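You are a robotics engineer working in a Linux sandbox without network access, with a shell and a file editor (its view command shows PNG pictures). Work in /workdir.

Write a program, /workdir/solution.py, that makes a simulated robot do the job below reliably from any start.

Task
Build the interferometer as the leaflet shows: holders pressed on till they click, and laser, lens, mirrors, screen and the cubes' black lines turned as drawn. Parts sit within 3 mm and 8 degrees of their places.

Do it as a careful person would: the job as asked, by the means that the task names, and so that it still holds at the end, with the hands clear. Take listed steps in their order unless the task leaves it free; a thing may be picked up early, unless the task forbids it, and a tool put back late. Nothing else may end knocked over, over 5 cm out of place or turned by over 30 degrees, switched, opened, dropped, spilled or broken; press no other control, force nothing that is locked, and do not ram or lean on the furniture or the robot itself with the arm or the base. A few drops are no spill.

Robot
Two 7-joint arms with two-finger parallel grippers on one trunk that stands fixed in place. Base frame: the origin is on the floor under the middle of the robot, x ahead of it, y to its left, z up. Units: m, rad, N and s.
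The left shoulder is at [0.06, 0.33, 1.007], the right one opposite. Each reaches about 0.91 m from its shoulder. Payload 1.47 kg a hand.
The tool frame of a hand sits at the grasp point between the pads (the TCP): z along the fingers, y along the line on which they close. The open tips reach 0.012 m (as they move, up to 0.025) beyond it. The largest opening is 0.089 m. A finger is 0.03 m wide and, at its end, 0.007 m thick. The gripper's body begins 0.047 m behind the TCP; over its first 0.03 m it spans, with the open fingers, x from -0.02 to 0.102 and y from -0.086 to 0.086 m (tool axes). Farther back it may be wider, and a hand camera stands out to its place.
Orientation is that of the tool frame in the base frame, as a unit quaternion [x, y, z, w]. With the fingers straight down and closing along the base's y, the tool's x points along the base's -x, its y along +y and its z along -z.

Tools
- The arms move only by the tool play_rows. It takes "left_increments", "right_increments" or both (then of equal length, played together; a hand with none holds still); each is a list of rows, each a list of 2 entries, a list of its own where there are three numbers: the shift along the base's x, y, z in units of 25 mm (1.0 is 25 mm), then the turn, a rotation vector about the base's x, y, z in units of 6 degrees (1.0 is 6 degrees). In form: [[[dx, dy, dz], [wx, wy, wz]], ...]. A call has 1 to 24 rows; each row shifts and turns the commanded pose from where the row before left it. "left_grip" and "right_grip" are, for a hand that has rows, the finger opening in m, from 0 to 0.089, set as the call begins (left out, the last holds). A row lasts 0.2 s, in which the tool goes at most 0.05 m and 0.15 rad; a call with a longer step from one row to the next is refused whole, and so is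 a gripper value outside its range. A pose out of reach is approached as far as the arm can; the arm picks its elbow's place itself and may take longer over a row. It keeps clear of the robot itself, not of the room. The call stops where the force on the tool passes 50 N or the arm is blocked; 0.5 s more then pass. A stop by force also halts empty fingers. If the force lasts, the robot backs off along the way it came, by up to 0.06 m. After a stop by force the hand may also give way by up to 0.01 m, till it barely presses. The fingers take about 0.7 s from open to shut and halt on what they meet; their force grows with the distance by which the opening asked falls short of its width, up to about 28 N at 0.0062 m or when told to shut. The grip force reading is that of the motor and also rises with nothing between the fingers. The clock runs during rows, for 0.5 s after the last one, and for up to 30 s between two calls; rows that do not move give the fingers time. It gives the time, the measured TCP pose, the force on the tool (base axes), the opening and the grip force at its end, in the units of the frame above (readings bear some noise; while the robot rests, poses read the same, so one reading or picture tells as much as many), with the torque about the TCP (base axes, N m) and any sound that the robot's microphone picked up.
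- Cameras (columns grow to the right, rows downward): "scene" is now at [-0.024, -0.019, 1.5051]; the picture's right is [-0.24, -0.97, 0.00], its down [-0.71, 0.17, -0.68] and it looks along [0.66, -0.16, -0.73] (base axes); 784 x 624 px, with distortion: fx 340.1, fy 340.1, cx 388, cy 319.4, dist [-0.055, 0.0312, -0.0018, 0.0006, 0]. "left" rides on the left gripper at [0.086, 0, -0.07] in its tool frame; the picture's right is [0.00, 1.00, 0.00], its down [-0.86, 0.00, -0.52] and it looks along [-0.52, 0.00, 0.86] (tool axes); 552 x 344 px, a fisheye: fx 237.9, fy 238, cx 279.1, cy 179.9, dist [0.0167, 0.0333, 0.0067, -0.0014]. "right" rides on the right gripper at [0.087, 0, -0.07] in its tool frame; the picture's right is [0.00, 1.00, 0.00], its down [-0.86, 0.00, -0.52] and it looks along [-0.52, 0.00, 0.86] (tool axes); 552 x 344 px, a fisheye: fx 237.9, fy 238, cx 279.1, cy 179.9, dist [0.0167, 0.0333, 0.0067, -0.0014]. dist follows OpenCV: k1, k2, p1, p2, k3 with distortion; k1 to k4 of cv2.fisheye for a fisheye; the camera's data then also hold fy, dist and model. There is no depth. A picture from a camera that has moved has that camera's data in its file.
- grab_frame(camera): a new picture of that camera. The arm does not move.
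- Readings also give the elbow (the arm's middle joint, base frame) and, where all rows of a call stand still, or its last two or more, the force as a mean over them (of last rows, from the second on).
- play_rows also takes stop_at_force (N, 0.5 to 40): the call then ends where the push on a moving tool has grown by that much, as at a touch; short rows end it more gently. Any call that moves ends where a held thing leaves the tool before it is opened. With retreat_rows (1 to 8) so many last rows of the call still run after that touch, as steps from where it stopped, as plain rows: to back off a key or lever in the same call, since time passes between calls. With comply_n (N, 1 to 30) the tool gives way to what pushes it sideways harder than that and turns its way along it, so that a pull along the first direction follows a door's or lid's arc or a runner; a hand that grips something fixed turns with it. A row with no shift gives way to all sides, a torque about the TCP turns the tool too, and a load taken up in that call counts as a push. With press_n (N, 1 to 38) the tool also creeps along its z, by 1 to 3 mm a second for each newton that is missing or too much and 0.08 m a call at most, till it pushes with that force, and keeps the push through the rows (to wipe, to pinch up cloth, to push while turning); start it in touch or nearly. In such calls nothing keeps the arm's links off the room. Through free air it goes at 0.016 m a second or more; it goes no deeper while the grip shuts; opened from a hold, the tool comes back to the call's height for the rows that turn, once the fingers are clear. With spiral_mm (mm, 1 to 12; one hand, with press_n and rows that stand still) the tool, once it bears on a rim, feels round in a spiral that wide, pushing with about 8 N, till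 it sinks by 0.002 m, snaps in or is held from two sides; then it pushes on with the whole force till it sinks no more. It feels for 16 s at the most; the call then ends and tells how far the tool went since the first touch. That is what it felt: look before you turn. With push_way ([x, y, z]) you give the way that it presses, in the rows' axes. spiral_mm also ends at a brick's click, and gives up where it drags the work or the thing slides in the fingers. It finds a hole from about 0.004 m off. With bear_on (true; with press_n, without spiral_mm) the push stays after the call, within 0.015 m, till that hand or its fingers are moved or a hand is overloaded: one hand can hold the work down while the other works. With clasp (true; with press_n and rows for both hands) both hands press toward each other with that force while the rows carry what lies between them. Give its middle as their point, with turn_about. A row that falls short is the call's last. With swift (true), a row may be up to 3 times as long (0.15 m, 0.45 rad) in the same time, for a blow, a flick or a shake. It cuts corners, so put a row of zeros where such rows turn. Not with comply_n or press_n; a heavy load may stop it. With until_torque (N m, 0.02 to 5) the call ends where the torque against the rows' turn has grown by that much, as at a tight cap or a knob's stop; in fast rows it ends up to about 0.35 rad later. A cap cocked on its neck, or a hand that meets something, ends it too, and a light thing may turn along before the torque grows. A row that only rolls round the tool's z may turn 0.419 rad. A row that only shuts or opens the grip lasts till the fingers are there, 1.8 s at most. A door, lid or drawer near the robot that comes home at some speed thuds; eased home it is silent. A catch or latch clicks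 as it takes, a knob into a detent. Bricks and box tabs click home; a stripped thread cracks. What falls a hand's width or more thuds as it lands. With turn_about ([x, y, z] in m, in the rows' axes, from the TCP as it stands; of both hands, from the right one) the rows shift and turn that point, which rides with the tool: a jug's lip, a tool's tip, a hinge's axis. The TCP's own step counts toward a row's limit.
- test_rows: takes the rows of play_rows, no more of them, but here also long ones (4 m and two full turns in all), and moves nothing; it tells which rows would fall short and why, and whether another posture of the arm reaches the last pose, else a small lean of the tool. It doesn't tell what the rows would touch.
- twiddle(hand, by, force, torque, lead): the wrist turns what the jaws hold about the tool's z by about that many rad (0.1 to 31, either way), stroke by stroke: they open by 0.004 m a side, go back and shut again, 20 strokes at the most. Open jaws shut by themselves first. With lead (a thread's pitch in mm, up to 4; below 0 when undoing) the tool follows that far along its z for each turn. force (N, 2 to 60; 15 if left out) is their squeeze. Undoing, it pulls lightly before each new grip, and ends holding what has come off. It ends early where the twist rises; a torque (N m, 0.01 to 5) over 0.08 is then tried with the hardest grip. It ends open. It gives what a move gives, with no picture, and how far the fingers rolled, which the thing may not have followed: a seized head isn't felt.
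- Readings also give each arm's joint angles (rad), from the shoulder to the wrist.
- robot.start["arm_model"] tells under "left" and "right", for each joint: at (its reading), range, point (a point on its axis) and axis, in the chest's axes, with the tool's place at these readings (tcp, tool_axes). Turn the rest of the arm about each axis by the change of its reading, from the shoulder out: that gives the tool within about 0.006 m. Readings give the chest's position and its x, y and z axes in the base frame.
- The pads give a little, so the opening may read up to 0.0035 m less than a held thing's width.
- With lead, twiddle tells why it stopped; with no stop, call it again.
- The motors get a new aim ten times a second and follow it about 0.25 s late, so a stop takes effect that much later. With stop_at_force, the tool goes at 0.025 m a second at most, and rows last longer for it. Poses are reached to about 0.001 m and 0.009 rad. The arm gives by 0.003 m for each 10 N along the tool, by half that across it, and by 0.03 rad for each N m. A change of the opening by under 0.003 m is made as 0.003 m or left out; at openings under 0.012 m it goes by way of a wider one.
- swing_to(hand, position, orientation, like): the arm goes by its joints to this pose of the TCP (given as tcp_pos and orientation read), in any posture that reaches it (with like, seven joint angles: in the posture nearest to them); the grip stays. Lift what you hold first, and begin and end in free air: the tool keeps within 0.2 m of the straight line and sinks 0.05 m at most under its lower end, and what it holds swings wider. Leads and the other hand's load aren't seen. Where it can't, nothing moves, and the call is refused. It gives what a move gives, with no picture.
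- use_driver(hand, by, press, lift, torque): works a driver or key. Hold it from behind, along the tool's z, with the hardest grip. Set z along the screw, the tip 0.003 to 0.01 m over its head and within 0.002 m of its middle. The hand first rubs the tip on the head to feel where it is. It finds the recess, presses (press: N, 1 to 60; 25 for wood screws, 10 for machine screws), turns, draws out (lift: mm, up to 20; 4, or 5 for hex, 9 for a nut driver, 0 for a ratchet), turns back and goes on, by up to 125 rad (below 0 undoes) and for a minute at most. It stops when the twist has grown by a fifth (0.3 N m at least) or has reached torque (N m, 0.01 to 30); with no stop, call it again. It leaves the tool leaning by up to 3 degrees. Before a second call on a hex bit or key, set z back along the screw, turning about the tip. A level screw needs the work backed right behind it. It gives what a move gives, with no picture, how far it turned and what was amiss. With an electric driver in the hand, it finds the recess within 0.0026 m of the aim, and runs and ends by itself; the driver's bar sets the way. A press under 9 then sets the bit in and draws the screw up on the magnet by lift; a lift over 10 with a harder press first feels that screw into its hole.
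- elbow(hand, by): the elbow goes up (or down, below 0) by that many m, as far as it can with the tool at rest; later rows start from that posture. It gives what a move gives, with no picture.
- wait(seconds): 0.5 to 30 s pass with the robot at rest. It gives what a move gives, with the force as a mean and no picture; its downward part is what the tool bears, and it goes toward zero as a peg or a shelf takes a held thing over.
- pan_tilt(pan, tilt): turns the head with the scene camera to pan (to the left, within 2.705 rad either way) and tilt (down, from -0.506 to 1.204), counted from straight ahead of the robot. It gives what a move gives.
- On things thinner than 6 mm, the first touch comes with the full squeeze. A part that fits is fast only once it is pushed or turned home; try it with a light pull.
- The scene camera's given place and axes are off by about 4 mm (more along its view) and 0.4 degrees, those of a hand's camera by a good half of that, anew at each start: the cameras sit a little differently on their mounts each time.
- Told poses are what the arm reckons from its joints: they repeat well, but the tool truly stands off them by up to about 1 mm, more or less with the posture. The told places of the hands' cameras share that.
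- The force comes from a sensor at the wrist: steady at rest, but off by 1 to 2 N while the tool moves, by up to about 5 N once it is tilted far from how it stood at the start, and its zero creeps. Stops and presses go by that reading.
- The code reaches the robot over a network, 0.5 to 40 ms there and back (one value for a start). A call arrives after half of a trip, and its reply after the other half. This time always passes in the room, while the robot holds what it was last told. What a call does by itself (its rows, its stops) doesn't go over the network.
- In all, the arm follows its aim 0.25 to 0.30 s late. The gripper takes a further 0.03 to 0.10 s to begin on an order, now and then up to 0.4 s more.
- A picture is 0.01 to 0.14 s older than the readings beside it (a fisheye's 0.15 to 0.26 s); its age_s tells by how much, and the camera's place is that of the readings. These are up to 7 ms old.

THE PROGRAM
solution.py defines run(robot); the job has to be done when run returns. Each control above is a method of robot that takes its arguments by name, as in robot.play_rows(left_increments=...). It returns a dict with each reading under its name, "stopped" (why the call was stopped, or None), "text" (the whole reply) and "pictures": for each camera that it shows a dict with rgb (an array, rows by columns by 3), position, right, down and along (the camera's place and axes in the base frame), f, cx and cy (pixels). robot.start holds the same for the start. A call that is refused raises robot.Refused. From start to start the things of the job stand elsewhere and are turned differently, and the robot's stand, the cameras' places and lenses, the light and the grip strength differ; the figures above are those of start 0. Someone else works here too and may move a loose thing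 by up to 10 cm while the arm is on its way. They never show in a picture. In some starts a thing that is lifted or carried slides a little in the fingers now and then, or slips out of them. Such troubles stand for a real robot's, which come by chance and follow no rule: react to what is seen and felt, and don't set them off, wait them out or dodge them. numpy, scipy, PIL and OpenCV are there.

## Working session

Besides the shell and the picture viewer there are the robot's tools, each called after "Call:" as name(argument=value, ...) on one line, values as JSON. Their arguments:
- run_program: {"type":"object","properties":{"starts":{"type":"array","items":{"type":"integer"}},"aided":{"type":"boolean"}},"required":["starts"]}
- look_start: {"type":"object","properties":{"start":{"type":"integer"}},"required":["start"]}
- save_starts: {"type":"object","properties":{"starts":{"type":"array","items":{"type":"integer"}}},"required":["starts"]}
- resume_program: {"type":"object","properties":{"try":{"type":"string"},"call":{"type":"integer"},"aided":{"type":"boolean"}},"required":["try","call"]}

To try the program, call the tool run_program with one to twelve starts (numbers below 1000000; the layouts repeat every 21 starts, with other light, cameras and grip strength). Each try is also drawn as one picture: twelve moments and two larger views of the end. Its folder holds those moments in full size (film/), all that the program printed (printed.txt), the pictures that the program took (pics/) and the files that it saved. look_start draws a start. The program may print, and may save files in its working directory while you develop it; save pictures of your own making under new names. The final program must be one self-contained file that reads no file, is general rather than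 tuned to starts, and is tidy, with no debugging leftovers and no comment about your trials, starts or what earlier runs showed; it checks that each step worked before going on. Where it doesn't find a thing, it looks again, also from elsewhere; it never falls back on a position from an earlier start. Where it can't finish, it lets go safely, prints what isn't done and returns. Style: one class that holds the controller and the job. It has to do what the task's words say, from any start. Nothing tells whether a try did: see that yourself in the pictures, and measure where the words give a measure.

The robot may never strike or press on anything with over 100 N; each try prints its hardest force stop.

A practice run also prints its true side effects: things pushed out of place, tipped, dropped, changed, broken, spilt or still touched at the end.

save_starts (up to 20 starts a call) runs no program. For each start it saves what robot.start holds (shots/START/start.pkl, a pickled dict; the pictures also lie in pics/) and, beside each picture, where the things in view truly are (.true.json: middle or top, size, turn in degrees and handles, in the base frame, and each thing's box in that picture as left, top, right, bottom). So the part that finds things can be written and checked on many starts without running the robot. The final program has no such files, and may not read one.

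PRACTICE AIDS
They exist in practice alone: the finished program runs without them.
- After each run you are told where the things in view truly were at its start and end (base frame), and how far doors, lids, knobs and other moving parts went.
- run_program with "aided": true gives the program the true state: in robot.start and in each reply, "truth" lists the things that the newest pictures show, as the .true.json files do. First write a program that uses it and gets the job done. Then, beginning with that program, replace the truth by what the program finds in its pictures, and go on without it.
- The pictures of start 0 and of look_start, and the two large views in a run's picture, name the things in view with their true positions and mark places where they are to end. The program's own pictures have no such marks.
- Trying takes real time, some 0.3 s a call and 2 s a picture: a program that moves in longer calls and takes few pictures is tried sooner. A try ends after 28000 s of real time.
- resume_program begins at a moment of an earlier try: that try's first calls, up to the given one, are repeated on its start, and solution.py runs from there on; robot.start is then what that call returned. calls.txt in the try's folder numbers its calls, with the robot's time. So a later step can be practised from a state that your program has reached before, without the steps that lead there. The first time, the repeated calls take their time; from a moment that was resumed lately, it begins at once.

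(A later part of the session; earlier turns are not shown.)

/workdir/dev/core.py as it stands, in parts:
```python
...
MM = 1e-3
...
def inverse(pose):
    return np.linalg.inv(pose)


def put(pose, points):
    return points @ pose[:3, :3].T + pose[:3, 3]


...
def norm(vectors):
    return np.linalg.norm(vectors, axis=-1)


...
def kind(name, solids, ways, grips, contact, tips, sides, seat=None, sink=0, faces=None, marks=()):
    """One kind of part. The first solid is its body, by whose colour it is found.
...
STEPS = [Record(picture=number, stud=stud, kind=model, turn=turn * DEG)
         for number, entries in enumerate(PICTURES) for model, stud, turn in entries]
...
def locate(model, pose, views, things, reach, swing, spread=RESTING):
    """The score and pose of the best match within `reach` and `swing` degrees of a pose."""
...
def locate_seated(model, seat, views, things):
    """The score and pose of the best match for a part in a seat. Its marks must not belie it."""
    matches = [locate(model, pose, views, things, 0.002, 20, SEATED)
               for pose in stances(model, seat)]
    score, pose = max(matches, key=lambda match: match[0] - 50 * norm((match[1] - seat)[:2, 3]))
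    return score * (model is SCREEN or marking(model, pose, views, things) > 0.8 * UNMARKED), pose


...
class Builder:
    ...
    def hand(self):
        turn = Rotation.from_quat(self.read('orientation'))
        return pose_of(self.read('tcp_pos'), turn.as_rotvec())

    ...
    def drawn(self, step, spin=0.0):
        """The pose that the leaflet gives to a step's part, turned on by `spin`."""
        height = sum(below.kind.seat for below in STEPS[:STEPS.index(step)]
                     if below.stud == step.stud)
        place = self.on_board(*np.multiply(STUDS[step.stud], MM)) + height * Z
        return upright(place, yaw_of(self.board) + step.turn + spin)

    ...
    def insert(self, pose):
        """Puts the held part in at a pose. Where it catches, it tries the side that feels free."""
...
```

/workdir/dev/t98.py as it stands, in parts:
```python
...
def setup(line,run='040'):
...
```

Call:
run_program(starts=[130,131,132,133,134,135,136,137,138,139])

```text
start 130: the program ran to its end; ended at 615 s after 337 calls; force stops 0; side effects: none; picture: runs/044_start130/film.png
truly, at the start (base frame, m): breadboard middle [0.743, -0.281, 0.752], turned -94.0 degrees; laser cradle middle [0.736, 0.042, 0.773], turned -93.0 degrees; lens post middle [0.73, -0.048, 0.785], turned -93.0 degrees; cube table middle [0.587, -0.04, 0.773], turned -93.0 degrees; kinematic mount middle [0.668, -0.045, 0.783], turned -93.0 degrees; kinematic mount middle [0.674, 0.045, 0.783], turned -93.0 degrees; cube table middle [0.802, -0.053, 0.773], turned -93.0 degrees; screen clip middle [0.592, 0.05, 0.775], turned -93.0 degrees; laser module middle [0.592, -0.377, 0.752], turned -94.0 degrees; beam splitter cube middle [0.593, -0.249, 0.752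], turned -118.0 degrees; mirror slide middle [0.568, -0.607, 0.763], turned -93.0 degrees; beam splitter cube middle [0.544, -0.322, 0.752], turned -74.0 degrees; mirror slide middle [0.633, -0.61, 0.763], turned -93.0 degrees; viewing screen middle [0.698, -0.614, 0.77], turned -93.0 degrees; click-on post holder middle [0.543, -0.47, 0.761], turned -99.0 degrees; click-on post holder middle [0.61, -0.462, 0.761], turned -97.0 degrees
truly, at the end (base frame, m): breadboard middle [0.743, -0.281, 0.752], turned -94.0 degrees; laser cradle middle [0.675, -0.162, 0.797], turned -94.0 degrees; lens post middle [0.669, -0.238, 0.809], turned -4.0 degrees; cube table middle [0.663, -0.312, 0.797], turned -4.0 degrees; kinematic mount middle [0.651, -0.392, 0.807], turned 131.0 degrees; kinematic mount middle [0.744, -0.312, 0.807], turned -49.0 degrees; cube table middle [0.732, -0.393, 0.797], turned 176.0 degrees; screen clip middle [0.807, -0.398, 0.799], turned -94.0 degrees; laser module middle [0.675, -0.168, 0.832], turned -94.0 degrees; beam splitter cube middle [0.733, -0.392, 0.832], turned -94.0 degrees; mirror slide middle [0.657, -0.386, 0.838], turned 130.0 degrees; beam splitter cube middle [0.663, -0.312, 0.832], turned -94.0 degrees; mirror slide middle [0.738, -0.318, 0.838], turned -49.0 degrees; viewing screen middle [0.807, -0.398, 0.845], turned -94.0 degrees; click-on post holder middle [0.663, -0.312, 0.778], turned -76.0 degrees; click-on post holder middle [0.738, -0.318, 0.778], turned -98.0 degrees

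start 131: the program ran to its end; ended at 626 s after 338 calls; force stops 0; side effects: none; picture: runs/044_start131/film.png
truly, at the start (base frame, m): breadboard middle [0.671, -0.311, 0.752], turned -103.0 degrees; laser cradle middle [0.717, -0.004, 0.773], turned -98.0 degrees; lens post middle [0.705, -0.093, 0.785], turned -98.0 degrees; cube table middle [0.563, -0.075, 0.773], turned -98.0 degrees; kinematic mount middle [0.644, -0.085, 0.783], turned -98.0 degrees; kinematic mount middle [0.656, 0.004, 0.783], turned -98.0 degrees; cube table middle [0.777, -0.103, 0.773], turned -98.0 degrees; screen clip middle [0.575, 0.015, 0.775], turned -98.0 degrees; laser module middle [0.485, -0.361, 0.752], turned -99.0 degrees; beam splitter cube middle [0.516, -0.145, 0.752], turned -106.0 degrees; mirror slide middle [0.503, -0.639, 0.763], turned -98.0 degrees; beam splitter cube middle [0.517, -0.278, 0.752], turned -107.0 degrees; mirror slide middle [0.568, -0.647, 0.763], turned -98.0 degrees; viewing screen middle [0.632, -0.656, 0.77], turned -98.0 degrees; click-on post holder middle [0.515, -0.491, 0.761], turned -116.0 degrees; click-on post holder middle [0.568, -0.509, 0.761], turned -93.0 degrees
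truly, at the end (base frame, m): breadboard middle [0.671, -0.311, 0.752], turned -103.0 degrees; laser cradle middle [0.621, -0.184, 0.797], turned -103.0 degrees; lens post middle [0.604, -0.257, 0.809], turned -13.0 degrees; cube table middle [0.588, -0.33, 0.797], turned -13.0 degrees; kinematic mount middle [0.564, -0.408, 0.807], turned 122.0 degrees; kinematic mount middle [0.668, -0.343, 0.807], turned -58.0 degrees; cube table middle [0.644, -0.42, 0.797], turned -13.0 degrees; screen clip middle [0.717, -0.437, 0.799], turned -103.0 degrees; laser module middle [0.62, -0.189, 0.832], turned -103.0 degrees; beam splitter cube middle [0.644, -0.42, 0.832], turned -103.0 degrees; mirror slide middle [0.571, -0.404, 0.838], turned 122.0 degrees; beam splitter cube middle [0.588, -0.33, 0.832], turned -103.0 degrees; mirror slide middle [0.661, -0.347, 0.838], turned -58.0 degrees; viewing screen middle [0.718, -0.437, 0.845], turned -103.0 degrees; click-on post holder middle [0.605, -0.257, 0.778], turned -105.0 degrees; click-on post holder middle [0.571, -0.403, 0.778], turned -85.0 degrees

start 132: the program ran to its end; ended at 833 s after 420 calls; force stops 0; side effects: none; picture: runs/044_start132/film.png
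truly, at the start (base frame, m): breadboard middle [0.727, -0.193, 0.752], turned -88.0 degrees; laser cradle middle [0.714, 0.111, 0.773], turned -88.0 degrees; lens post middle [0.717, 0.021, 0.785], turned -88.0 degrees; cube table middle [0.573, 0.016, 0.773], turned -88.0 degrees; kinematic mount middle [0.655, 0.019, 0.783], turned -88.0 degrees; kinematic mount middle [0.652, 0.109, 0.783], turned -88.0 degrees; cube table middle [0.789, 0.024, 0.773], turned -88.0 degrees; screen clip middle [0.57, 0.106, 0.775], turned -88.0 degrees; laser module middle [0.538, -0.262, 0.752], turned -108.0 degrees; beam splitter cube middle [0.543, -0.111, 0.752], turned -106.0 degrees; mirror slide middle [0.61, -0.55, 0.763], turned -88.0 degrees; beam splitter cube middle [0.541, -0.18, 0.752], turned -58.0 degrees; mirror slide middle [0.675, -0.548, 0.763], turned -88.0 degrees; viewing screen middle [0.74, -0.545, 0.77], turned -88.0 degrees; click-on post holder middle [0.597, -0.382, 0.761], turned -88.0 degrees; click-on post holder middle [0.657, -0.406, 0.761], turned -93.0 degrees
truly, at the end (base frame, m): breadboard middle [0.727, -0.193, 0.752], turned -88.0 degrees; laser cradle middle [0.646, -0.084, 0.797], turned -88.0 degrees; lens post middle [0.648, -0.159, 0.809], turned 2.0 degrees; cube table middle [0.652, -0.234, 0.797], turned 3.0 degrees; kinematic mount middle [0.649, -0.315, 0.807], turned 137.0 degrees; kinematic mount middle [0.732, -0.225, 0.807], turned -43.0 degrees; cube table middle [0.729, -0.306, 0.797], turned -178.0 degrees; screen clip middle [0.804, -0.303, 0.799], turned -89.0 degrees; laser module middle [0.646, -0.089, 0.832], turned -88.0 degrees; beam splitter cube middle [0.728, -0.306, 0.832], turned 92.0 degrees; mirror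 slide middle [0.655, -0.309, 0.838], turned 137.0 degrees; beam splitter cube middle [0.651, -0.234, 0.832], turned 93.0 degrees; mirror slide middle [0.726, -0.231, 0.838], turned -43.0 degrees; viewing screen middle [0.805, -0.303, 0.845], turned -89.0 degrees; click-on post holder middle [0.649, -0.159, 0.778], turned 4.0 degrees; click-on post holder middle [0.652, -0.234, 0.778], turned -88.0 degrees
the holder for the lens: stopped in row 10 (right hand): the held thing left the tool; the commanded pose is now the measured one
the screen for the screen: it does not sit as drawn

start 133: the program ran to its end; ended at 845 s after 480 calls; force stops 0; side effects: none; picture: runs/044_start133/film.png
truly, at the start (base frame, m): breadboard middle [0.746, -0.167, 0.752], turned -96.0 degrees; laser cradle middle [0.708, 0.13, 0.773], turned -85.0 degrees; lens post middle [0.716, 0.04, 0.785], turned -85.0 degrees; cube table middle [0.573, 0.026, 0.773], turned -85.0 degrees; kinematic mount middle [0.655, 0.034, 0.783], turned -85.0 degrees; kinematic mount middle [0.646, 0.124, 0.783], turned -85.0 degrees; cube table middle [0.788, 0.047, 0.773], turned -85.0 degrees; screen clip middle [0.565, 0.116, 0.775], turned -85.0 degrees; laser module middle [0.564, -0.291, 0.752], turned -84.0 degrees; beam splitter cube middle [0.558, -0.078, 0.752], turned -65.0 degrees; mirror slide middle [0.641, -0.537, 0.763], turned -85.0 degrees; beam splitter cube middle [0.568, -0.183, 0.752], turned -84.0 degrees; mirror slide middle [0.706, -0.531, 0.763], turned -85.0 degrees; viewing screen middle [0.77, -0.524, 0.77], turned -85.0 degrees; click-on post holder middle [0.57, -0.381, 0.761], turned -103.0 degrees; click-on post holder middle [0.64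, -0.396, 0.761], turned -63.0 degrees
truly, at the end (base frame, m): breadboard middle [0.746, -0.167, 0.752], turned -96.0 degrees; laser cradle middle [0.682, -0.047, 0.797], turned -97.0 degrees; lens post middle [0.674, -0.121, 0.809], turned -6.0 degrees; cube table middle [0.666, -0.196, 0.797], turned -7.0 degrees; kinematic mount middle [0.651, -0.276, 0.807], turned 129.0 degrees; kinematic mount middle [0.747, -0.199, 0.807], turned -52.0 degrees; cube table middle [0.732, -0.279, 0.797], turned -7.0 degrees; screen clip middle [0.807, -0.287, 0.799], turned -96.0 degrees; laser module middle [0.681, -0.053, 0.832], turned -97.0 degrees; beam splitter cube middle [0.732, -0.279, 0.832], turned -96.0 degrees; mirror slide middle [0.657, -0.271, 0.838], turned 129.0 degrees; beam splitter cube middle [0.666, -0.196, 0.832], turned -96.0 degrees; mirror slide middle [0.74, -0.204, 0.838], turned -52.0 degrees; viewing screen middle [0.807, -0.287, 0.845], turned -96.0 degrees; click-on post holder middle [0.682, -0.047, 0.778], turned -42.0 degrees; click-on post holder middle [0.666, -0.196, 0.778], turned -36.0 degrees
the mirror slide for the far mirror: it does not sit as drawn
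the mirror slide for the near mirror: it does not sit as drawn
the mirror slide for the near mirror: it does not sit as drawn
the mirror slide for the near mirror: it does not sit as drawn

start 134: the program ran to its end; ended at 3232 s after 1239 calls; force stops 3, the hardest at 50 N; side effects: none; picture: runs/044_start134/film.png
truly, at the start (base frame, m): breadboard middle [0.741, -0.235, 0.752], turned -86.0 degrees; laser cradle middle [0.719, 0.075, 0.773], turned -89.0 degrees; lens post middle [0.72, -0.015, 0.785], turned -89.0 degrees; cube table middle [0.576, -0.017, 0.773], turned -89.0 degrees; kinematic mount middle [0.658, -0.016, 0.783], turned -89.0 degrees; kinematic mount middle [0.657, 0.074, 0.783], turned -89.0 degrees; cube table middle [0.792, -0.014, 0.773], turned -89.0 degrees; screen clip middle [0.575, 0.073, 0.775], turned -89.0 degrees; laser module middle [0.549, -0.317, 0.752], turned -69.0 degrees; beam splitter cube middle [0.557, -0.102, 0.752], turned -109.0 degrees; mirror slide middle [0.599, -0.584, 0.763], turned -89.0 degrees; beam splitter cube middle [0.572, -0.248, 0.752], turned -80.0 degrees; mirror slide middle [0.664, -0.583, 0.763], turned -89.0 degrees; viewing screen middle [0.729, -0.582, 0.77], turned -89.0 degrees; click-on post holder middle [0.562, -0.441, 0.761], turned -118.0 degrees; click-on post holder middle [0.633, -0.429, 0.761], turned -103.0 degrees
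truly, at the end (base frame, m): breadboard middle [0.741, -0.235, 0.752], turned -86.0 degrees; laser cradle middle [0.655, -0.129, 0.797], turned -85.0 degrees; lens post middle [0.661, -0.204, 0.809], turned 5.0 degrees; cube table middle [0.667, -0.278, 0.797], turned 5.0 degrees; kinematic mount middle [0.667, -0.36, 0.807], turned 140.0 degrees; kinematic mount middle [0.747, -0.266, 0.807], turned -40.0 degrees; cube table middle [0.748, -0.347, 0.797], turned -175.0 degrees; screen clip middle [0.822, -0.342, 0.799], turned -85.0 degrees; laser module middle [0.656, -0.134, 0.832], turned -85.0 degrees; beam splitter cube middle [0.748, -0.347, 0.832], turned -85.0 degrees; mirror slide middle [0.673, -0.353, 0.838], turned 139.0 degrees; beam splitter cube middle [0.667, -0.278, 0.832], turned 95.0 degrees; mirror slide middle [0.742, -0.273, 0.838], turned -40.0 degrees; viewing screen middle [0.823, -0.341, 0.845], turned -85.0 degrees; click-on post holder middle [0.661, -0.204, 0.778], turned -88.0 degrees; click-on post holder middle [0.673, -0.353, 0.778], turned -45.0 degrees
the holder for the first cube: stopped in row 12 (right hand): the held thing left the tool; the commanded pose is now the measured one
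the holder for the laser: stopped in row 5 (right hand): the held thing left the tool; the commanded pose is now the measured one
the holder for the laser: the fingers met something
the holder for the laser: the fingers met something
the holder for the laser: the fingers met something
the holder for the laser: the fingers met something
the holder for the laser: the fingers met something
the holder for the laser: the fingers met something
the holder for the laser: the fingers met something
the holder for the laser: the fingers met something
the holder for the laser: the fingers met something
the screen clip for the screen: stopped in row 4 (right hand): the held thing left the tool; the commanded pose is now the measured one
the screen for the screen: it does not sit as drawn
the screen for the screen: it does not sit as drawn
the screen for the screen: it does not sit as drawn
the screen for the screen: it does not sit as drawn
the screen for the screen: it does not sit as drawn
the screen for the screen: it does not sit as drawn
the screen for the screen: it does not sit as drawn
the screen for the screen: it does not sit as drawn
the screen for the screen: it does not sit as drawn
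the screen for the screen: it does not sit as drawn
the screen for the screen: it does not sit as drawn

start 135: the program ran to its end; ended at 711 s after 369 calls; force stops 0; side effects: none; picture: runs/044_start135/film.png
truly, at the start (base frame, m): breadboard middle [0.636, -0.323, 0.752], turned -104.0 degrees; laser cradle middle [0.72, -0.034, 0.773], turned -101.0 degrees; lens post middle [0.703, -0.122, 0.785], turned -101.0 degrees; cube table middle [0.561, -0.095, 0.773], turned -101.0 degrees; kinematic mount middle [0.642, -0.111, 0.783], turned -101.0 degrees; kinematic mount middle [0.659, -0.022, 0.783], turned -101.0 degrees; cube table middle [0.773, -0.136, 0.773], turned -101.0 degrees; screen clip middle [0.578, -0.007, 0.775], turned -101.0 degrees; laser module middle [0.443, -0.37, 0.752], turned -100.0 degrees; beam splitter cube middle [0.488, -0.241, 0.752], turned -91.0 degrees; mirror slide middle [0.469, -0.655, 0.763], turned -101.0 degrees; beam splitter cube middle [0.468, -0.303, 0.752], turned -105.0 degrees; mirror slide middle [0.533, -0.667, 0.763], turned -101.0 degrees; viewing screen middle [0.597, -0.679, 0.77], turned -101.0 degrees; click-on post holder middle [0.473, -0.503, 0.761], turned -106.0 degrees; click-on post holder middle [0.54, -0.509, 0.761], turned -70.0 degrees
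truly, at the end (base frame, m): breadboard middle [0.636, -0.323, 0.752], turned -104.0 degrees; laser cradle middle [0.589, -0.196, 0.797], turned -104.0 degrees; lens post middle [0.57, -0.269, 0.809], turned -14.0 degrees; cube table middle [0.553, -0.341, 0.797], turned -14.0 degrees; kinematic mount middle [0.527, -0.418, 0.807], turned 121.0 degrees; kinematic mount middle [0.633, -0.355, 0.807], turned -59.0 degrees; cube table middle [0.607, -0.432, 0.797], turned -15.0 degrees; screen clip middle [0.68, -0.45, 0.799], turned -104.0 degrees; laser module middle [0.587, -0.201, 0.832], turned -103.0 degrees; beam splitter cube middle [0.607, -0.431, 0.832], turned 76.0 degrees; mirror slide middle [0.535, -0.414, 0.838], turned 121.0 degrees; beam splitter cube middle [0.553, -0.341, 0.832], turned -104.0 degrees; mirror slide middle [0.626, -0.359, 0.838], turned -59.0 degrees; viewing screen middle [0.681, -0.45, 0.845], turned -104.0 degrees; click-on post holder middle [0.588, -0.196, 0.778], turned -56.0 degrees; click-on post holder middle [0.553, -0.341, 0.778], turned -52.0 degrees
the holder for the far mirror: it is not where it was

start 136: the program ran to its end; ended at 675 s after 344 calls; force stops 1, the hardest at 50 N; side effects: none; picture: runs/044_start136/film.png
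truly, at the start (base frame, m): breadboard middle [0.694, -0.273, 0.752], turned -96.0 degrees; laser cradle middle [0.733, 0.032, 0.773], turned -94.0 degrees; lens post middle [0.726, -0.057, 0.785], turned -94.0 degrees; cube table middle [0.582, -0.046, 0.773], turned -94.0 degrees; kinematic mount middle [0.664, -0.053, 0.783], turned -94.0 degrees; kinematic mount middle [0.671, 0.037, 0.783], turned -94.0 degrees; cube table middle [0.798, -0.063, 0.773], turned -94.0 degrees; screen clip middle [0.589, 0.043, 0.775], turned -94.0 degrees; laser module middle [0.507, -0.359, 0.752], turned -75.0 degrees; beam splitter cube middle [0.529, -0.179, 0.752], turned -90.0 degrees; mirror slide middle [0.554, -0.613, 0.763], turned -94.0 degrees; beam splitter cube middle [0.536, -0.261, 0.752], turned -84.0 degrees; mirror slide middle [0.619, -0.618, 0.763], turned -94.0 degrees; viewing screen middle [0.684, -0.623, 0.77], turned -94.0 degrees; click-on post holder middle [0.542, -0.48, 0.761], turned -89.0 degrees; click-on post holder middle [0.6, -0.457, 0.761], turned -99.0 degrees
truly, at the end (base frame, m): breadboard middle [0.694, -0.273, 0.752], turned -96.0 degrees; laser cradle middle [0.629, -0.153, 0.797], turned -96.0 degrees; lens post middle [0.621, -0.228, 0.809], turned -6.0 degrees; cube table middle [0.613, -0.302, 0.797], turned -6.0 degrees; kinematic mount middle [0.599, -0.382, 0.807], turned 130.0 degrees; kinematic mount middle [0.694, -0.305, 0.807], turned -51.0 degrees; cube table middle [0.68, -0.385, 0.797], turned -6.0 degrees; screen clip middle [0.754, -0.393, 0.799], turned -96.0 degrees; laser module middle [0.629, -0.158, 0.832], turned -96.0 degrees; beam splitter cube middle [0.68, -0.385, 0.832], turned -96.0 degrees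; mirror slide middle [0.606, -0.377, 0.838], turned 130.0 degrees; beam splitter cube middle [0.614, -0.302, 0.832], turned -96.0 degrees; mirror slide middle [0.688, -0.311, 0.838], turned -51.0 degrees; viewing screen middle [0.755, -0.393, 0.845], turned -96.0 degrees; click-on post holder middle [0.629, -0.153, 0.778], turned -46.0 degrees; click-on post holder middle [0.613, -0.302, 0.778], turned -114.0 degrees
the holder for the first cube: it is not where it was

start 137: the program ran to its end; ended at 806 s after 419 calls; force stops 1, the hardest at 50 N; side effects: none; picture: runs/044_start137/film.png
truly, at the start (base frame, m): breadboard middle [0.677, -0.326, 0.752], turned -101.0 degrees; laser cradle middle [0.725, -0.022, 0.773], turned -97.0 degrees; lens post middle [0.714, -0.111, 0.785], turned -97.0 degrees; cube table middle [0.571, -0.094, 0.773], turned -97.0 degrees; kinematic mount middle [0.653, -0.104, 0.783], turned -97.0 degrees; kinematic mount middle [0.664, -0.014, 0.783], turned -97.0 degrees; cube table middle [0.786, -0.12, 0.773], turned -97.0 degrees; screen clip middle [0.582, -0.004, 0.775], turned -97.0 degrees; laser module middle [0.512, -0.349, 0.752], turned -94.0 degrees; beam splitter cube middle [0.53, -0.221, 0.752], turned -69.0 degrees; mirror slide middle [0.518, -0.658, 0.763], turned -97.0 degrees; beam splitter cube middle [0.496, -0.266, 0.752], turned -104.0 degrees; mirror slide middle [0.582, -0.666, 0.763], turned -97.0 degrees; viewing screen middle [0.647, -0.674, 0.77], turned -97.0 degrees; click-on post holder middle [0.494, -0.519, 0.761], turned -77.0 degrees; click-on post holder middle [0.599, -0.515, 0.761], turned -97.0 degrees
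truly, at the end (base frame, m): breadboard middle [0.677, -0.326, 0.752], turned -101.0 degrees; laser cradle middle [0.622, -0.201, 0.797], turned -101.0 degrees; lens post middle [0.608, -0.274, 0.809], turned -10.0 degrees; cube table middle [0.594, -0.348, 0.797], turned -11.0 degrees; kinematic mount middle [0.572, -0.426, 0.807], turned 121.0 degrees; kinematic mount middle [0.675, -0.357, 0.807], turned -56.0 degrees; cube table middle [0.653, -0.435, 0.797], turned -11.0 degrees; screen clip middle [0.728, -0.45, 0.799], turned -101.0 degrees; laser module middle [0.622, -0.206, 0.832], turned -101.0 degrees; beam splitter cube middle [0.653, -0.436, 0.832], turned -101.0 degrees; mirror slide middle [0.58, -0.421, 0.838], turned 121.0 degrees; beam splitter cube middle [0.594, -0.348, 0.832], turned -101.0 degrees; mirror slide middle [0.668, -0.362, 0.838], turned -56.0 degrees; viewing screen middle [0.728, -0.45, 0.845], turned -101.0 degrees; click-on post holder middle [0.608, -0.274, 0.778], turned -61.0 degrees; click-on post holder middle [0.58, -0.422, 0.778], turned -84.0 degrees
the mirror slide for the near mirror: stopped in row 8 (right hand): the held thing left the tool; the commanded pose is now the measured one
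the mirror slide for the near mirror: stopped in row 4 (right hand): the held thing left the tool; the commanded pose is now the measured one

start 138: the program ran to its end; ended at 660 s after 357 calls; force stops 0; side effects: none; picture: runs/044_start138/film.png
truly, at the start (base frame, m): breadboard middle [0.665, -0.341, 0.752], turned -109.0 degrees; laser cradle middle [0.725, -0.036, 0.773], turned -101.0 degrees; lens post middle [0.709, -0.124, 0.785], turned -101.0 degrees; cube table middle [0.567, -0.098, 0.773], turned -101.0 degrees; kinematic mount middle [0.648, -0.113, 0.783], turned -101.0 degrees; kinematic mount middle [0.664, -0.024, 0.783], turned -101.0 degrees; cube table middle [0.779, -0.137, 0.773], turned -101.0 degrees; screen clip middle [0.584, -0.009, 0.775], turned -101.0 degrees; laser module middle [0.491, -0.375, 0.752], turned -108.0 degrees; beam splitter cube middle [0.508, -0.227, 0.752], turned -77.0 degrees; mirror slide middle [0.478, -0.658, 0.763], turned -101.0 degrees; beam splitter cube middle [0.493, -0.309, 0.752], turned -115.0 degrees; mirror slide middle [0.541, -0.67, 0.763], turned -101.0 degrees; viewing screen middle [0.605, -0.682, 0.77], turned -101.0 degrees; click-on post holder middle [0.461, -0.477, 0.761], turned -90.0 degrees; click-on post holder middle [0.523, -0.528, 0.761], turned -117.0 degrees
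truly, at the end (base frame, m): breadboard middle [0.665, -0.341, 0.752], turned -109.0 degrees; laser cradle middle [0.63, -0.21, 0.797], turned -110.0 degrees; lens post middle [0.605, -0.281, 0.809], turned -19.0 degrees; cube table middle [0.58, -0.351, 0.797], turned -20.0 degrees; kinematic mount middle [0.548, -0.425, 0.808], turned 115.0 degrees; kinematic mount middle [0.658, -0.373, 0.807], turned -64.0 degrees; cube table middle [0.626, -0.447, 0.797], turned -19.0 degrees; screen clip middle [0.697, -0.472, 0.799], turned -110.0 degrees; laser module middle [0.628, -0.215, 0.832], turned -110.0 degrees; beam splitter cube middle [0.626, -0.447, 0.832], turned -109.0 degrees; mirror slide middle [0.556, -0.421, 0.838], turned 115.0 degrees; beam splitter cube middle [0.58, -0.351, 0.832], turned -109.0 degrees; mirror slide middle [0.651, -0.377, 0.838], turned -64.0 degrees; viewing screen middle [0.697, -0.472, 0.845], turned -110.0 degrees; click-on post holder middle [0.63, -0.21, 0.778], turned -61.0 degrees; click-on post holder middle [0.58, -0.351, 0.778], turned -112.0 degrees
the holder for the lens: stopped in row 5 (right hand): the held thing left the tool; the commanded pose is now the measured one

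start 139: the program ran to its end; ended at 1876 s after 1044 calls; force stops 1, the hardest at 50 N; side effects: mz table0 on the floor; picture: runs/044_start139/film.png
truly, at the start (base frame, m): breadboard middle [0.748, -0.202, 0.752], turned -94.0 degrees; laser cradle middle [0.728, 0.093, 0.773], turned -91.0 degrees; lens post middle [0.727, 0.003, 0.785], turned -91.0 degrees; cube table middle [0.583, 0.005, 0.773], turned -91.0 degrees; kinematic mount middle [0.665, 0.004, 0.783], turned -91.0 degrees; kinematic mount middle [0.666, 0.094, 0.783], turned -91.0 degrees; cube table middle [0.799, 0.003, 0.773], turned -91.0 degrees; screen clip middle [0.584, 0.095, 0.775], turned -91.0 degrees; laser module middle [0.585, -0.308, 0.752], turned -92.0 degrees; beam splitter cube middle [0.569, -0.117, 0.752], turned -82.0 degrees; mirror slide middle [0.593, -0.562, 0.763], turned -91.0 degrees; beam splitter cube middle [0.539, -0.218, 0.752], turned -95.0 degrees; mirror slide middle [0.658, -0.563, 0.763], turned -91.0 degrees; viewing screen middle [0.723, -0.564, 0.77], turned -91.0 degrees; click-on post holder middle [0.58, -0.405, 0.761], turned -75.0 degrees; click-on post holder middle [0.644, -0.405, 0.761], turned -85.0 degrees
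truly, at the end (base frame, m): breadboard middle [0.748, -0.202, 0.752], turned -94.0 degrees; laser cradle middle [0.68, -0.084, 0.797], turned -95.0 degrees; lens post middle [0.674, -0.159, 0.809], turned -4.0 degrees; cube table middle [0.24, 0.063, 0.012], turned -21.0 degrees; kinematic mount middle [0.656, -0.314, 0.807], turned 131.0 degrees; kinematic mount middle [0.75, -0.233, 0.807], turned -49.0 degrees; cube table middle [0.738, -0.314, 0.797], turned -4.0 degrees; screen clip middle [0.812, -0.32, 0.799], turned -94.0 degrees; laser module middle [0.585, -0.308, 0.752], turned -92.0 degrees; beam splitter cube middle [0.569, -0.117, 0.752], turned -82.0 degrees; mirror slide middle [0.593, -0.562, 0.763], turned -91.0 degrees; beam splitter cube middle [0.539, -0.218, 0.752], turned -95.0 degrees; mirror slide middle [0.658, -0.563, 0.763], turned -91.0 degrees; viewing screen middle [0.723, -0.564, 0.77], turned -91.0 degrees; click-on post holder middle [0.674, -0.159, 0.778], turned -46.0 degrees; click-on post holder middle [0.663, -0.308, 0.778], turned -40.0 degrees
the holder for the near mirror: stopped in row 5 (right hand): the held thing left the tool; the commanded pose is now the measured one
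the cube table for the first cube: stopped in row 7 (right hand): the held thing left the tool; the commanded pose is now the measured one
the cube table for the first cube: none was found that can be taken
the cube table for the first cube: none was found that can be taken
the cube table for the first cube: none was found that can be taken
the cube table for the first cube: none was found that can be taken
the cube table for the first cube: none was found that can be taken
the cube table for the first cube: none was found that can be taken
the cube table for the first cube: none was found that can be taken
not done: the cube table for the first cube
not done: the beam splitter cube for the second cube
not done: the beam splitter cube for the first cube
not done: the laser for the laser
not done: the screen for the screen
not done: the mirror slide for the far mirror
not done: the mirror slide for the near mirror
```

```bash
cd /workdir; ls runs/044_start134/pics | grep png | wc -l; head -5 runs/044_start134/calls.txt; tail -150 runs/044_start134/calls.txt | head -30 | cut -c1-160; sed -n 30,60p dev/t98.py; cat dev/t101.py
```

```text
402
1 4.0 s play_rows
2 7.3 s swing_to
3 8.6 s play_rows
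4 8.6 s grab_frame
5 13.4 s play_rows
1090 3001.0 s play_rows
1091 3001.9 s play_rows
1092 3003.6 s play_rows
1093 3005.0 s play_rows
1094 3006.3 s play_rows
1095 3007.6 s play_rows
1096 3009.8 s play_rows
1097 3009.8 s grab_frame
1098 3014.4 s play_rows
1099 3014.4 s grab_frame
1100 3017.7 s play_rows
1101 3017.7 s grab_frame
1102 3020.4 s play_rows
1103 3020.4 s grab_frame
1104 3024.9 s play_rows
1105 3024.9 s grab_frame
1106 3026.3 s play_rows
1107 3030.8 s play_rows
1108 3030.8 s grab_frame
1109 3033.9 s play_rows
1110 3035.5 s play_rows
1111 3037.4 s play_rows
1112 3037.4 s grab_frame
1113 3040.2 s play_rows
1114 3041.9 s play_rows
1115 3043.2 s play_rows
1116 3044.6 s play_rows
1117 3045.9 s play_rows
1118 3048.1 s play_rows
1119 3048.1 s grab_frame
            g=b.drawn(step); m=put(g,step.kind.middle); h=v.hand[:3,3]-m
            if not (norm(h[:2])<0.03 and h[2]<0.09) and not any(v is u for u in V[-3:]): continue
            things=[Record(kind=x.kind,pose=b.drawn(x),step=x) for x in STEPS[:STEPS.index(step)]]
            sc,p=locate(step.kind,g,[v],things,0.004,10,RESTING)
            if sc<0.4: continue
            d=(put(inverse(g)@p,step.kind.middle)-step.kind.middle)/MM
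            row.append(f'{v.name}{"" if v.board is not None else "?"}: {d[0]:+.1f},{d[1]:+.1f},{d[2]:+.1f} ({sc:.2f})')
        out.append(f'{step.stud:12s} '+' | '.join(row))
    return '\n'.join(out)
if __name__=='__main__':
    print('\n'.join(Pool(4).map(one,list(open('/workdir/dev/e040.txt')))))
import sys; sys.path.insert(0,'/workdir/dev')
from t100 import *
from PIL import ImageDraw
im=Image.new('RGB',(1600,900))
for i,s in enumerate((120,123,126,127)):
    d=f'/workdir/runs/042_start{s}'
    V=views_of(d,lambda l:(l['phase'],l['step']) in (('carry','holder@far mirror'),('release','cube table@second cube')))
    for j,v in enumerate((V[0],V[-1])):
        g=v.board@pose_of((*np.multiply(STUDS['second cube'],MM),0)); c=project(v,put(g,(0.02,0.035)[j]*Z)); w=(40,48)[j]
        x0,y0=int(c[0]-w),int(c[1]-w*1.125); k=200/w
        t=Image.fromarray(v.rgb).crop((x0,y0,x0+2*w,y0+int(2.25*w))).resize((400,450),Image.BICUBIC); dr=ImageDraw.Draw(t)
        for m,p in ((HOLDER,g),(STAGE,g@pose_of(0.012*Z)))[:j+1]:
            for px in (project(v,put(p,showing(m,p,aimed(v,[],g[:3,3]))[0][:,:3]))-[x0,y0]+0.5)*k: dr.ellipse([*(px-1),*(px+1)],fill='lime')
        dr.text((4,4),str(s),fill='yellow'); im.paste(t,(i*400,j*450))
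im.save('/workdir/v/hold042.png')
```

Call:
save_starts(starts=[130,131,132,133,134,135,136,137,138])

```text
shots/130: start.pkl, pics/000_scene.true.json, pics/000_right.true.json, pics/000_left.true.json
shots/131: start.pkl, pics/000_scene.true.json, pics/000_right.true.json, pics/000_left.true.json
shots/132: start.pkl, pics/000_scene.true.json, pics/000_right.true.json, pics/000_left.true.json
shots/133: start.pkl, pics/000_scene.true.json, pics/000_right.true.json, pics/000_left.true.json
shots/134: start.pkl, pics/000_scene.true.json, pics/000_right.true.json, pics/000_left.true.json
shots/135: start.pkl, pics/000_scene.true.json, pics/000_right.true.json, pics/000_left.true.json
shots/136: start.pkl, pics/000_scene.true.json, pics/000_right.true.json, pics/000_left.true.json
shots/137: start.pkl, pics/000_scene.true.json, pics/000_right.true.json, pics/000_left.true.json
shots/138: start.pkl, pics/000_scene.true.json, pics/000_right.true.json, pics/000_left.true.json
```

View /workdir/runs/044_start134/film.png

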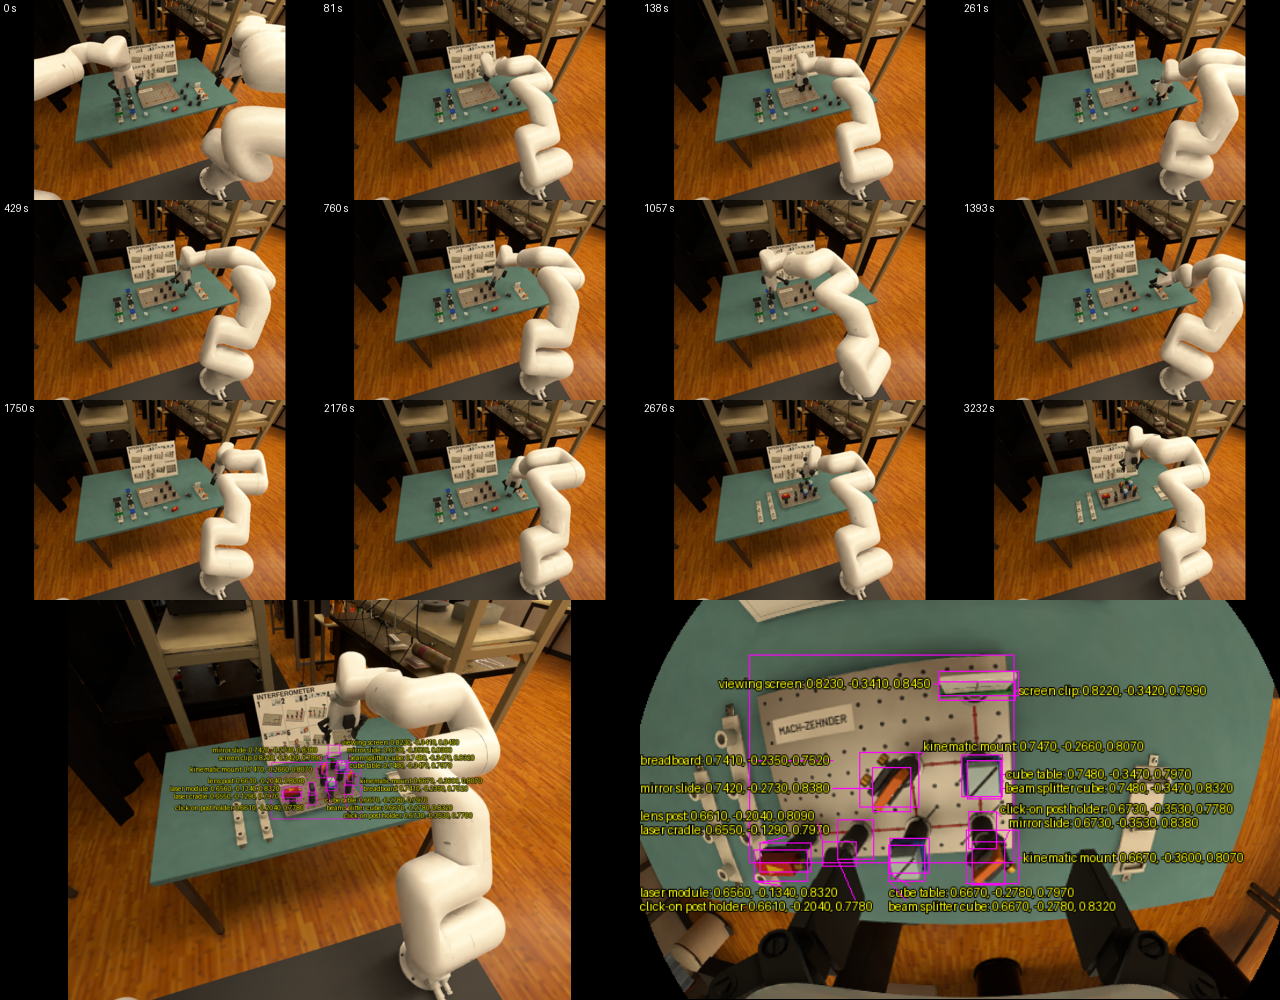

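```bash
cd /workdir && cat > dev/e044.txt <<'EOF'
130 743 -281 -94|
131 671 -311 -103|
132 727 -193 -88|
133 746 -167 -96|
134 741 -235 -86|
135 636 -323 -104|
136 694 -273 -96|
137 677 -326 -101|
138 665 -341 -109|
EOF
sed -e 's/040/044/g' dev/t97.py > dev/t104.py; python3 dev/t104.py
cat > dev/t105.py <<'EOF'
import sys; sys.path.insert(0,'/workdir/dev')
from t98 import *
line=[l for l in open('/workdir/dev/e044.txt') if l.startswith(sys.argv[1])][0]
s,b,files,view=setup(line,'044'); step=[x for x in STEPS[-6:] if x.stud==sys.argv[2]][0]; board=b.board
def job(f):
    v=view(f,0.045); b.board=v.board if v.board is not None else board
    g=b.drawn(step); m=put(g,step.kind.middle); h=put(inverse(g),v.hand[:3,3])-step.kind.middle
    if norm(h[:2])>0.1: return None
    things=[Record(kind=x.kind,pose=b.drawn(x),step=x) for x in STEPS[:STEPS.index(step)]]
    sc,p=locate_seated(step.kind,g,[v],things); d=(put(inverse(g)@p,step.kind.height*Z)-step.kind.height*Z)/MM; f0=(inverse(g)@p)[:3,3]/MM
    sc2,p2=locate(step.kind,g,[v],things,0.003,0); d2=(inverse(g)@p2)[:3,3]/MM
    return f'{f.split("/")[-1][:4]}{"" if v.board is not None else "?"} hand {(h/MM).round()} seated {sc:.2f} foot {f0.round(1)} top {d.round(1)} | known {sc2:.2f} {d2.round(1)}'
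print('\n'.join(filter(None,Pool(4).map(job,files[-int(sys.argv[3]):]))))
EOF
python3 dev/t105.py 134 screen 110 | cut -c1-130 | head -60
```

```text
130 grid-middle [-0.4 -2.2] yaw -94.4 worst 0.7 | screen +0.7,-0.1 +0d; second -0.2,+0.0 -0d; far mi +0.3,+0.1 -0d; near m +0.1,-0.6 -1d; first  -0.2,-0.2 +0d; lens +0.4,-0.1 +0d; laser +0.2,+0.2 +0d
131 grid-middle [-0.1 -1.7] yaw -103.0 worst 1.1 | screen +0.6,-0.0 -0d; second +0.3,-0.1 -0d; far mi +0.3,+0.1 -0d; near m +1.1,-0.2 -0d; first  +0.2,+0.4 -0d; lens +0.5,-0.0 +0d; laser +0.0,-0.3 +0d
132 grid-middle [ 0.5 -1.6] yaw -87.8 worst 1.5 | screen +0.8,-0.1 -1d; second +0.4,-1.4 +0d; far mi +0.1,-0.6 -0d; near m +0.7,-0.2 +0d; first  +0.5,-0.2 +1d; lens +0.4,-0.2 +0d; laser +0.2,-0.2 +0d
133 grid-middle [ 0.6 -1.1] yaw -96.3 worst 1.6 | screen +0.8,-0.1 +0d; second -0.1,-0.5 +0d; far mi -0.1,-0.4 -0d; near m +0.6,-0.7 +1d; first  +0.2,+0.1 +0d; lens +0.0,+0.1 +0d; laser +0.9,-1.4 +0d
134 grid-middle [-0.  -1.9] yaw -85.5 worst 2.9 | screen +0.1,+2.9 +0d; second +0.1,+0.2 -0d; far mi +0.5,-0.3 +1d; near m +0.5,-0.6 -1d; first  -0.1,+0.2 +0d; lens +0.5,-0.1 +0d; laser +0.1,+0.4 +1d
135 grid-middle [ 0.7 -1.8] yaw -103.9 worst 0.9 | screen +0.7,+0.2 -0d; second -0.7,-0.5 -0d; far mi +0.1,+0.2 -1d; near m +0.4,+0.3 -1d; first  +0.1,+0.8 -0d; lens +0.4,-0.1 +0d; laser +0.6,-0.2 +0d
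136 grid-middle [ 0.4 -2. ] yaw -96.1 worst 0.7 | screen +0.7,-0.1 +0d; second +0.5,+0.3 +0d; far mi +0.6,-0.2 -0d; near m -0.1,-0.1 +1d; first  +0.0,+0.2 +0d; lens +0.6,-0.1 -0d; laser -0.3,-0.4 +0d
137 grid-middle [-0.3 -2.3] yaw -100.9 worst 0.8 | screen +0.7,+0.1 -0d; second +0.3,-0.5 -0d; far mi +0.5,-0.2 -0d; near m +0.4,-0.7 -4d; first  +0.0,+0.2 +0d; lens +0.1,-0.3 +2d; laser +0.1,+0.2 -1d
138 grid-middle [-0.1 -1.6] yaw -109.4 worst 1.2 | screen +0.5,+0.2 -1d; second +0.2,-0.1 -0d; far mi +0.7,+0.0 -0d; near m -1.2,+0.5 -0d; first  +0.1,-0.2 +0d; lens +0.5,-0.1 +0d; laser +0.8,-0.2 -1d
894_ hand [ -0. -77.  49.] seated 0.34 foot [ 1.7 -1.   1.6] top [ 1.6 -1.   1.6] | known 0.27 [-1.4  5.7 -0. ]
901_ hand [  0. -76.  44.] seated 0.21 foot [-1.  -0.2  0.4] top [-0.9  5.9  0. ] | known 0.31 [-0.1  5.9  0. ]
938_ hand [ 0. -4. 61.] seated 0.29 foot [-0.2  0.3  1.6] top [-0.3 -5.8  1.2] | known 0.31 [-4.9  4.2 -0. ]
946_ hand [-1. -3. 68.] seated 0.72 foot [ 0.1 -1.8  0.9] top [ 0.3 -8.   0.5] | known 0.60 [ 0.1 -6.9  0.2]
948_ hand [-35. -84.  82.] seated 0.44 foot [ 0.2 -3.6  2.1] top [-0.3 -9.6  1.7] | known 0.36 [ 4.1 -4.5 -0. ]
950_ hand [ 30. -49. 101.] seated 0.68 foot [ 0.6 -1.4 -1.4] top [ 0.5 -7.5 -1.8] | known 0.50 [ 1.7 -2.6  0. ]
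952_ hand [-2. -2. 87.] seated 0.65 foot [-0.1 -1.9  0.4] top [ 0.1 -8.   0. ] | known 0.55 [ 2.4 -3.   0.1]
954_ hand [ 12. -98.  82.] seated 0.00 foot [ 1.4 -2.7  0. ] top [ 3.5  3.1 -0.4] | known 0.00 [ 3.6 -4.2  0. ]
957_ hand [-0. -9. 70.] seated 0.69 foot [ 0.4 -1.4 -0.6] top [ 0.4 -7.5 -1. ] | known 0.55 [ 1.1 -5.1 -0. ]
962_ hand [-0. -5. 61.] seated 0.31 foot [-0.6 -0.9  0.6] top [-0.6  5.2  0.2] | known 0.24 [ 0.2 -0.2 -0.1]
972_ hand [-0. -4. 69.] seated 0.72 foot [-0.2 -2.2  1.5] top [-0.2 -8.4  1.2] | known 0.60 [ 0.5 -5.7 -0.1]
976_ hand [ 74. -64.  74.] seated 0.70 foot [-0.9 -0.9 -1.5] top [-1.  -7.1 -1.9] | known 0.64 [-1.4 -2.6  0. ]
978_ hand [  1. -10.  87.] seated 0.67 foot [-0.5 -2.1  0.2] top [-0.3 -8.1 -0.1] | known 0.54 [ 0.5 -5.5 -0. ]
980_ hand [ 17. -86.  81.] seated 0.57 foot [-1.  -2.   0.2] top [-0.9 -8.1 -0.1] | known 0.34 [-4.1 -3.8 -0. ]
983_ hand [ 0. -8. 69.] seated 0.64 foot [ 0.2 -1.8 -0.1] top [-0.  -7.9 -0.5] | known 0.58 [-0.4 -7.3  0.1]
989_ hand [-0. -4. 62.] seated 0.26 foot [ 0.1 -1.  -0.9] top [ 0.1 -0.9 -0.9] | known 0.26 [-0.1 -0.6 -0.1]
997_ hand [-0. -2. 68.] seated 0.72 foot [-0.2 -1.   0.1] top [-0.3 -7.1 -0.2] | known 0.57 [ 0.5 -5.  -0. ]
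999_ hand [-32. -89.  82.] seated 0.53 foot [ 1.3 -2.6 -2.4] top [ 0.3 -8.6 -2.8] | known 0.29 [-0.9 -6.5 -0. ]
1001 hand [ 46. -48.  94.] seated 0.64 foot [-0.1  0.1 -1.3] top [-0.  -5.9 -1.6] | known 0.69 [ 0.1 -5.6 -0.1]
1003 hand [-1. -2. 87.] seated 0.65 foot [-0.3 -0.2  0.6] top [-0.1 -6.3  0.2] | known 0.53 [-1.  -1.7 -0. ]
1005 hand [ 16. -93.  81.] seated 0.38 foot [0.2 0.9 0. ] top [ 2.5 -4.7 -0.4] | known 0.26 [-1.4  3.1 -0. ]
1008 hand [ 1. -7. 70.] seated 0.66 foot [-0.  -0.7 -1.6] top [-0.1 -6.7 -2. ] | known 0.52 [-1.3 -1.2 -0. ]
1013 hand [-0. -5. 61.] seated 0.37 foot [-0.   0.9 -0.6] top [ 0.  -2.1 -0.7] | known 0.38 [ 0.1 -1.8  0. ]
1021 hand [-0. -3. 68.] seated 0.73 foot [-0.2 -2.4  0.8] top [-0.1 -8.5  0.5] | known 0.60 [ 0.4 -6.1 -0. ]
1023 hand [-30. -94.  81.] seated 0.19 foot [ 2.9 -2.9  0. ] top [ 1.9 -5.7 -0.1] | known 0.00 [ 3.6 -4.2  0. ]
1025 hand [ 86. -51.  67.] seated 0.67 foot [-0.1 -1.2 -0.4] top [-0.1 -7.4 -0.8] | known 0.61 [-4.3 -2.3  0. ]
1027 hand [  1. -10.  86.] seated 0.70 foot [-0.3 -2.2  0.3] top [-0.1 -8.2 -0.1] | known 0.60 [ 0.6 -5.8 -0. ]
1029 hand [ 18. -86.  82.] seated 0.62 foot [-1.1 -1.1 -0.8] top [-1.2 -7.3 -1.2] | known 0.36 [-3.1 -2.6 -0. ]
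1032 hand [-0. -8. 69.] seated 0.65 foot [ 0.3 -2.1 -0.1] top [ 0.1 -8.2 -0.4] | known 0.53 [ 0.5 -5.5 -0. ]
1037 hand [-1. -6. 62.] seated 0.35 foot [-0.3  0.9 -0.2] top [-0.2 -2.1 -0.3] | known 0.32 [-0.4 -2.   0. ]
1045 hand [-1. -5. 68.] seated 0.68 foot [-0.3 -0.1 -0.3] top [-0.1 -6.2 -0.7] | known 0.71 [ 0.  -4.9  0.2]
1048 hand [-31. -93.  81.] seated 0.47 foot [ 5.2 -4.  -0.1] top [ 3.  -9.7 -0.5] | known 0.00 [ 3.6 -4.2  0. ]
1050 hand [ 66. -48.  81.] seated 0.70 foot [-1.6  1.2 -2. ] top [-1.5 -4.9 -2.4] | known 0.43 [ 1.  -0.1 -0. ]
1052 hand [-1. -3. 86.] seated 0.67 foot [-0.1  0.5 -1.1] top [-0.1 -5.6 -1.4] | known 0.61 [ 0.2 -4.3 -0. ]
1054 hand [ 19. -89.  81.] seated 0.33 foot [ 0.1  0.  -0.7] top [ 0.1 -0.  -0.7] | known 0.34 [ 0.1 -4.4 -0. ]
1057 hand [-1. -7. 70.] seated 0.59 foot [-0.1  0.6 -1. ] top [-0.  -5.5 -1.3] | known 0.64 [-0.2 -4.7  0.1]
1062 hand [-1. -5. 62.] seated 0.37 foot [ 0.7 -1.6  0.3] top [ 0.6 -1.5  0.3] | known 0.37 [ 0.5 -1.6  0.1]
1070 hand [-1. -3. 70.] seated 0.77 foot [-0.2 -1.8 -0.6] top [-0.2 -7.8 -1. ] | known 0.63 [ 0.4 -5.6 -0. ]
1072 hand [-34. -83.  83.] seated 0.53 foot [ 1.4 -1.3 -0.5] top [ 1.  -7.4 -0.9] | known 0.37 [ 3.4 -5.8 -0. ]
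1074 hand [ 29. -51. 101.] seated 0.63 foot [-0.1 -1.8 -0.9] top [-0.2 -7.9 -1.3] | known 0.49 [-2.8 -2.9 -0. ]
1076 hand [ -4. -10.  86.] seated 0.60 foot [-1.  -1.8  0.9] top [-0.8 -7.9  0.5] | known 0.50 [-0.8 -3.3 -0.1]
1078 hand [ 12. -99.  82.] seated 0.00 foot [-0.5 -0.2 -0.3] top [-0.5 -6.3 -0.7] | known 0.00 [ 3.6 -4.2  0. ]
1081 hand [-0. -9. 69.] seated 0.67 foot [-0.4 -1.2 -0. ] top [-0.4 -7.3 -0.4] | known 0.65 [-0.5 -7.   0.1]
1085 hand [-0. -6. 61.] seated 0.40 foot [-0.   0.1 -0.2] top [-0.1 -3.  -0.3] | known 0.36 [-0.  -2.9  0. ]
1092 hand [-1. -5. 68.] seated 0.73 foot [-0.1 -1.7  0.7] top [-0.1 -7.9  0.4] | known 0.60 [-0.5 -3.5 -0.1]
1094 hand [-31. -93.  82.] seated 0.05 foot [ 1.9 -2.8  0. ] top [ 2.9  3.2 -0.4] | known 0.00 [ 3.6 -4.2  0. ]
1096 hand [ 72. -50.  74.] seated 0.68 foot [ 0.2 -0.8  0.4] top [ 0.1 -7.2 -0. ] | known 0.38 [ 2.3 -0.4 -0. ]
1098 hand [-0. -3. 86.] seated 0.73 foot [-0.1 -1.9 -0.9] top [-0.1 -8.1 -1.2] | known 0.61 [ 0.5 -5.5 -0. ]
1100 hand [ 17. -88.  83.] seated 0.47 foot [ 0.1 -2.2  1.4] top [-0.1 -8.3  1. ] | known 0.31 [-3.6 -3.8 -0. ]
1103 hand [-1. -9. 69.] seated 0.73 foot [-0.  -1.3 -0.4] top [-0.1 -7.3 -0.8] | known 0.71 [-0.2 -7.   0.1]
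1107 hand [-1. -5. 61.] seated 0.32 foot [-0.2  0.7  1.7] top [-0.3 -5.4  1.3] | known 0.23 [ 0.7 -0.4 -0.1]
1114 hand [ 0. -3. 70.] seated 0.72 foot [ 0.2 -1.6  0.4] top [ 0.4 -7.7  0. ] | known 0.62 [ 0.5 -6.5  0.2]
1120 hand [ 3. -9. 86.] seated 0.69 foot [ 0.1 -1.4  0.1] top [ 0.3 -7.5 -0.3] | known 0.55 [ 0.6 -5.1  0. ]
1125 hand [-0. -8. 70.] seated 0.69 foot [ 0.2 -1.4  1.3] top [ 0.4 -7.5  0.9] | known 0.59 [ 1.2 -4.9 -0. ]
1130 hand [-1. -7. 63.] seated 0.37 foot [ 0.1  0.2 -0. ] top [-0.1 -2.9 -0.1] | known 0.32 [-0.7 -2.8 -0. ]
1138 hand [-1. -8. 68.] seated 0.67 foot [ 0.7  0.3 -0.9] top [ 0.5 -5.7 -1.2] | known 0.68 [ 0.3 -4.8  0.1]
1140 hand [-35. -81.  83.] seated 0.54 foot [ 1.3 -1.4 -1. ] top [ 1.2 -4.5 -1.1] | known 0.28 [-0.2 -5.5 -0. ]
1142 hand [ 27. -50. 100.] seated 0.76 foot [ 1.7 -3.2 -0.2] top [ 1.7 -0.3 -0.3] | known 0.61 [ 1.6 -0.4 -0. ]
1144 hand [-4. -9. 87.] seated 0.62 foot [1.7 1.1 1.6] top [ 1.7 -5.   1.3] | known 0.48 [ 1.9 -0.8  0. ]
1146 hand [ 12. -99.  82.] seated 0.00 foot [ 1.4 -2.7  0. ] top [ 3.5  3.  -0.4] | known 0.00 [ 3.6 -4.2  0. ]
```

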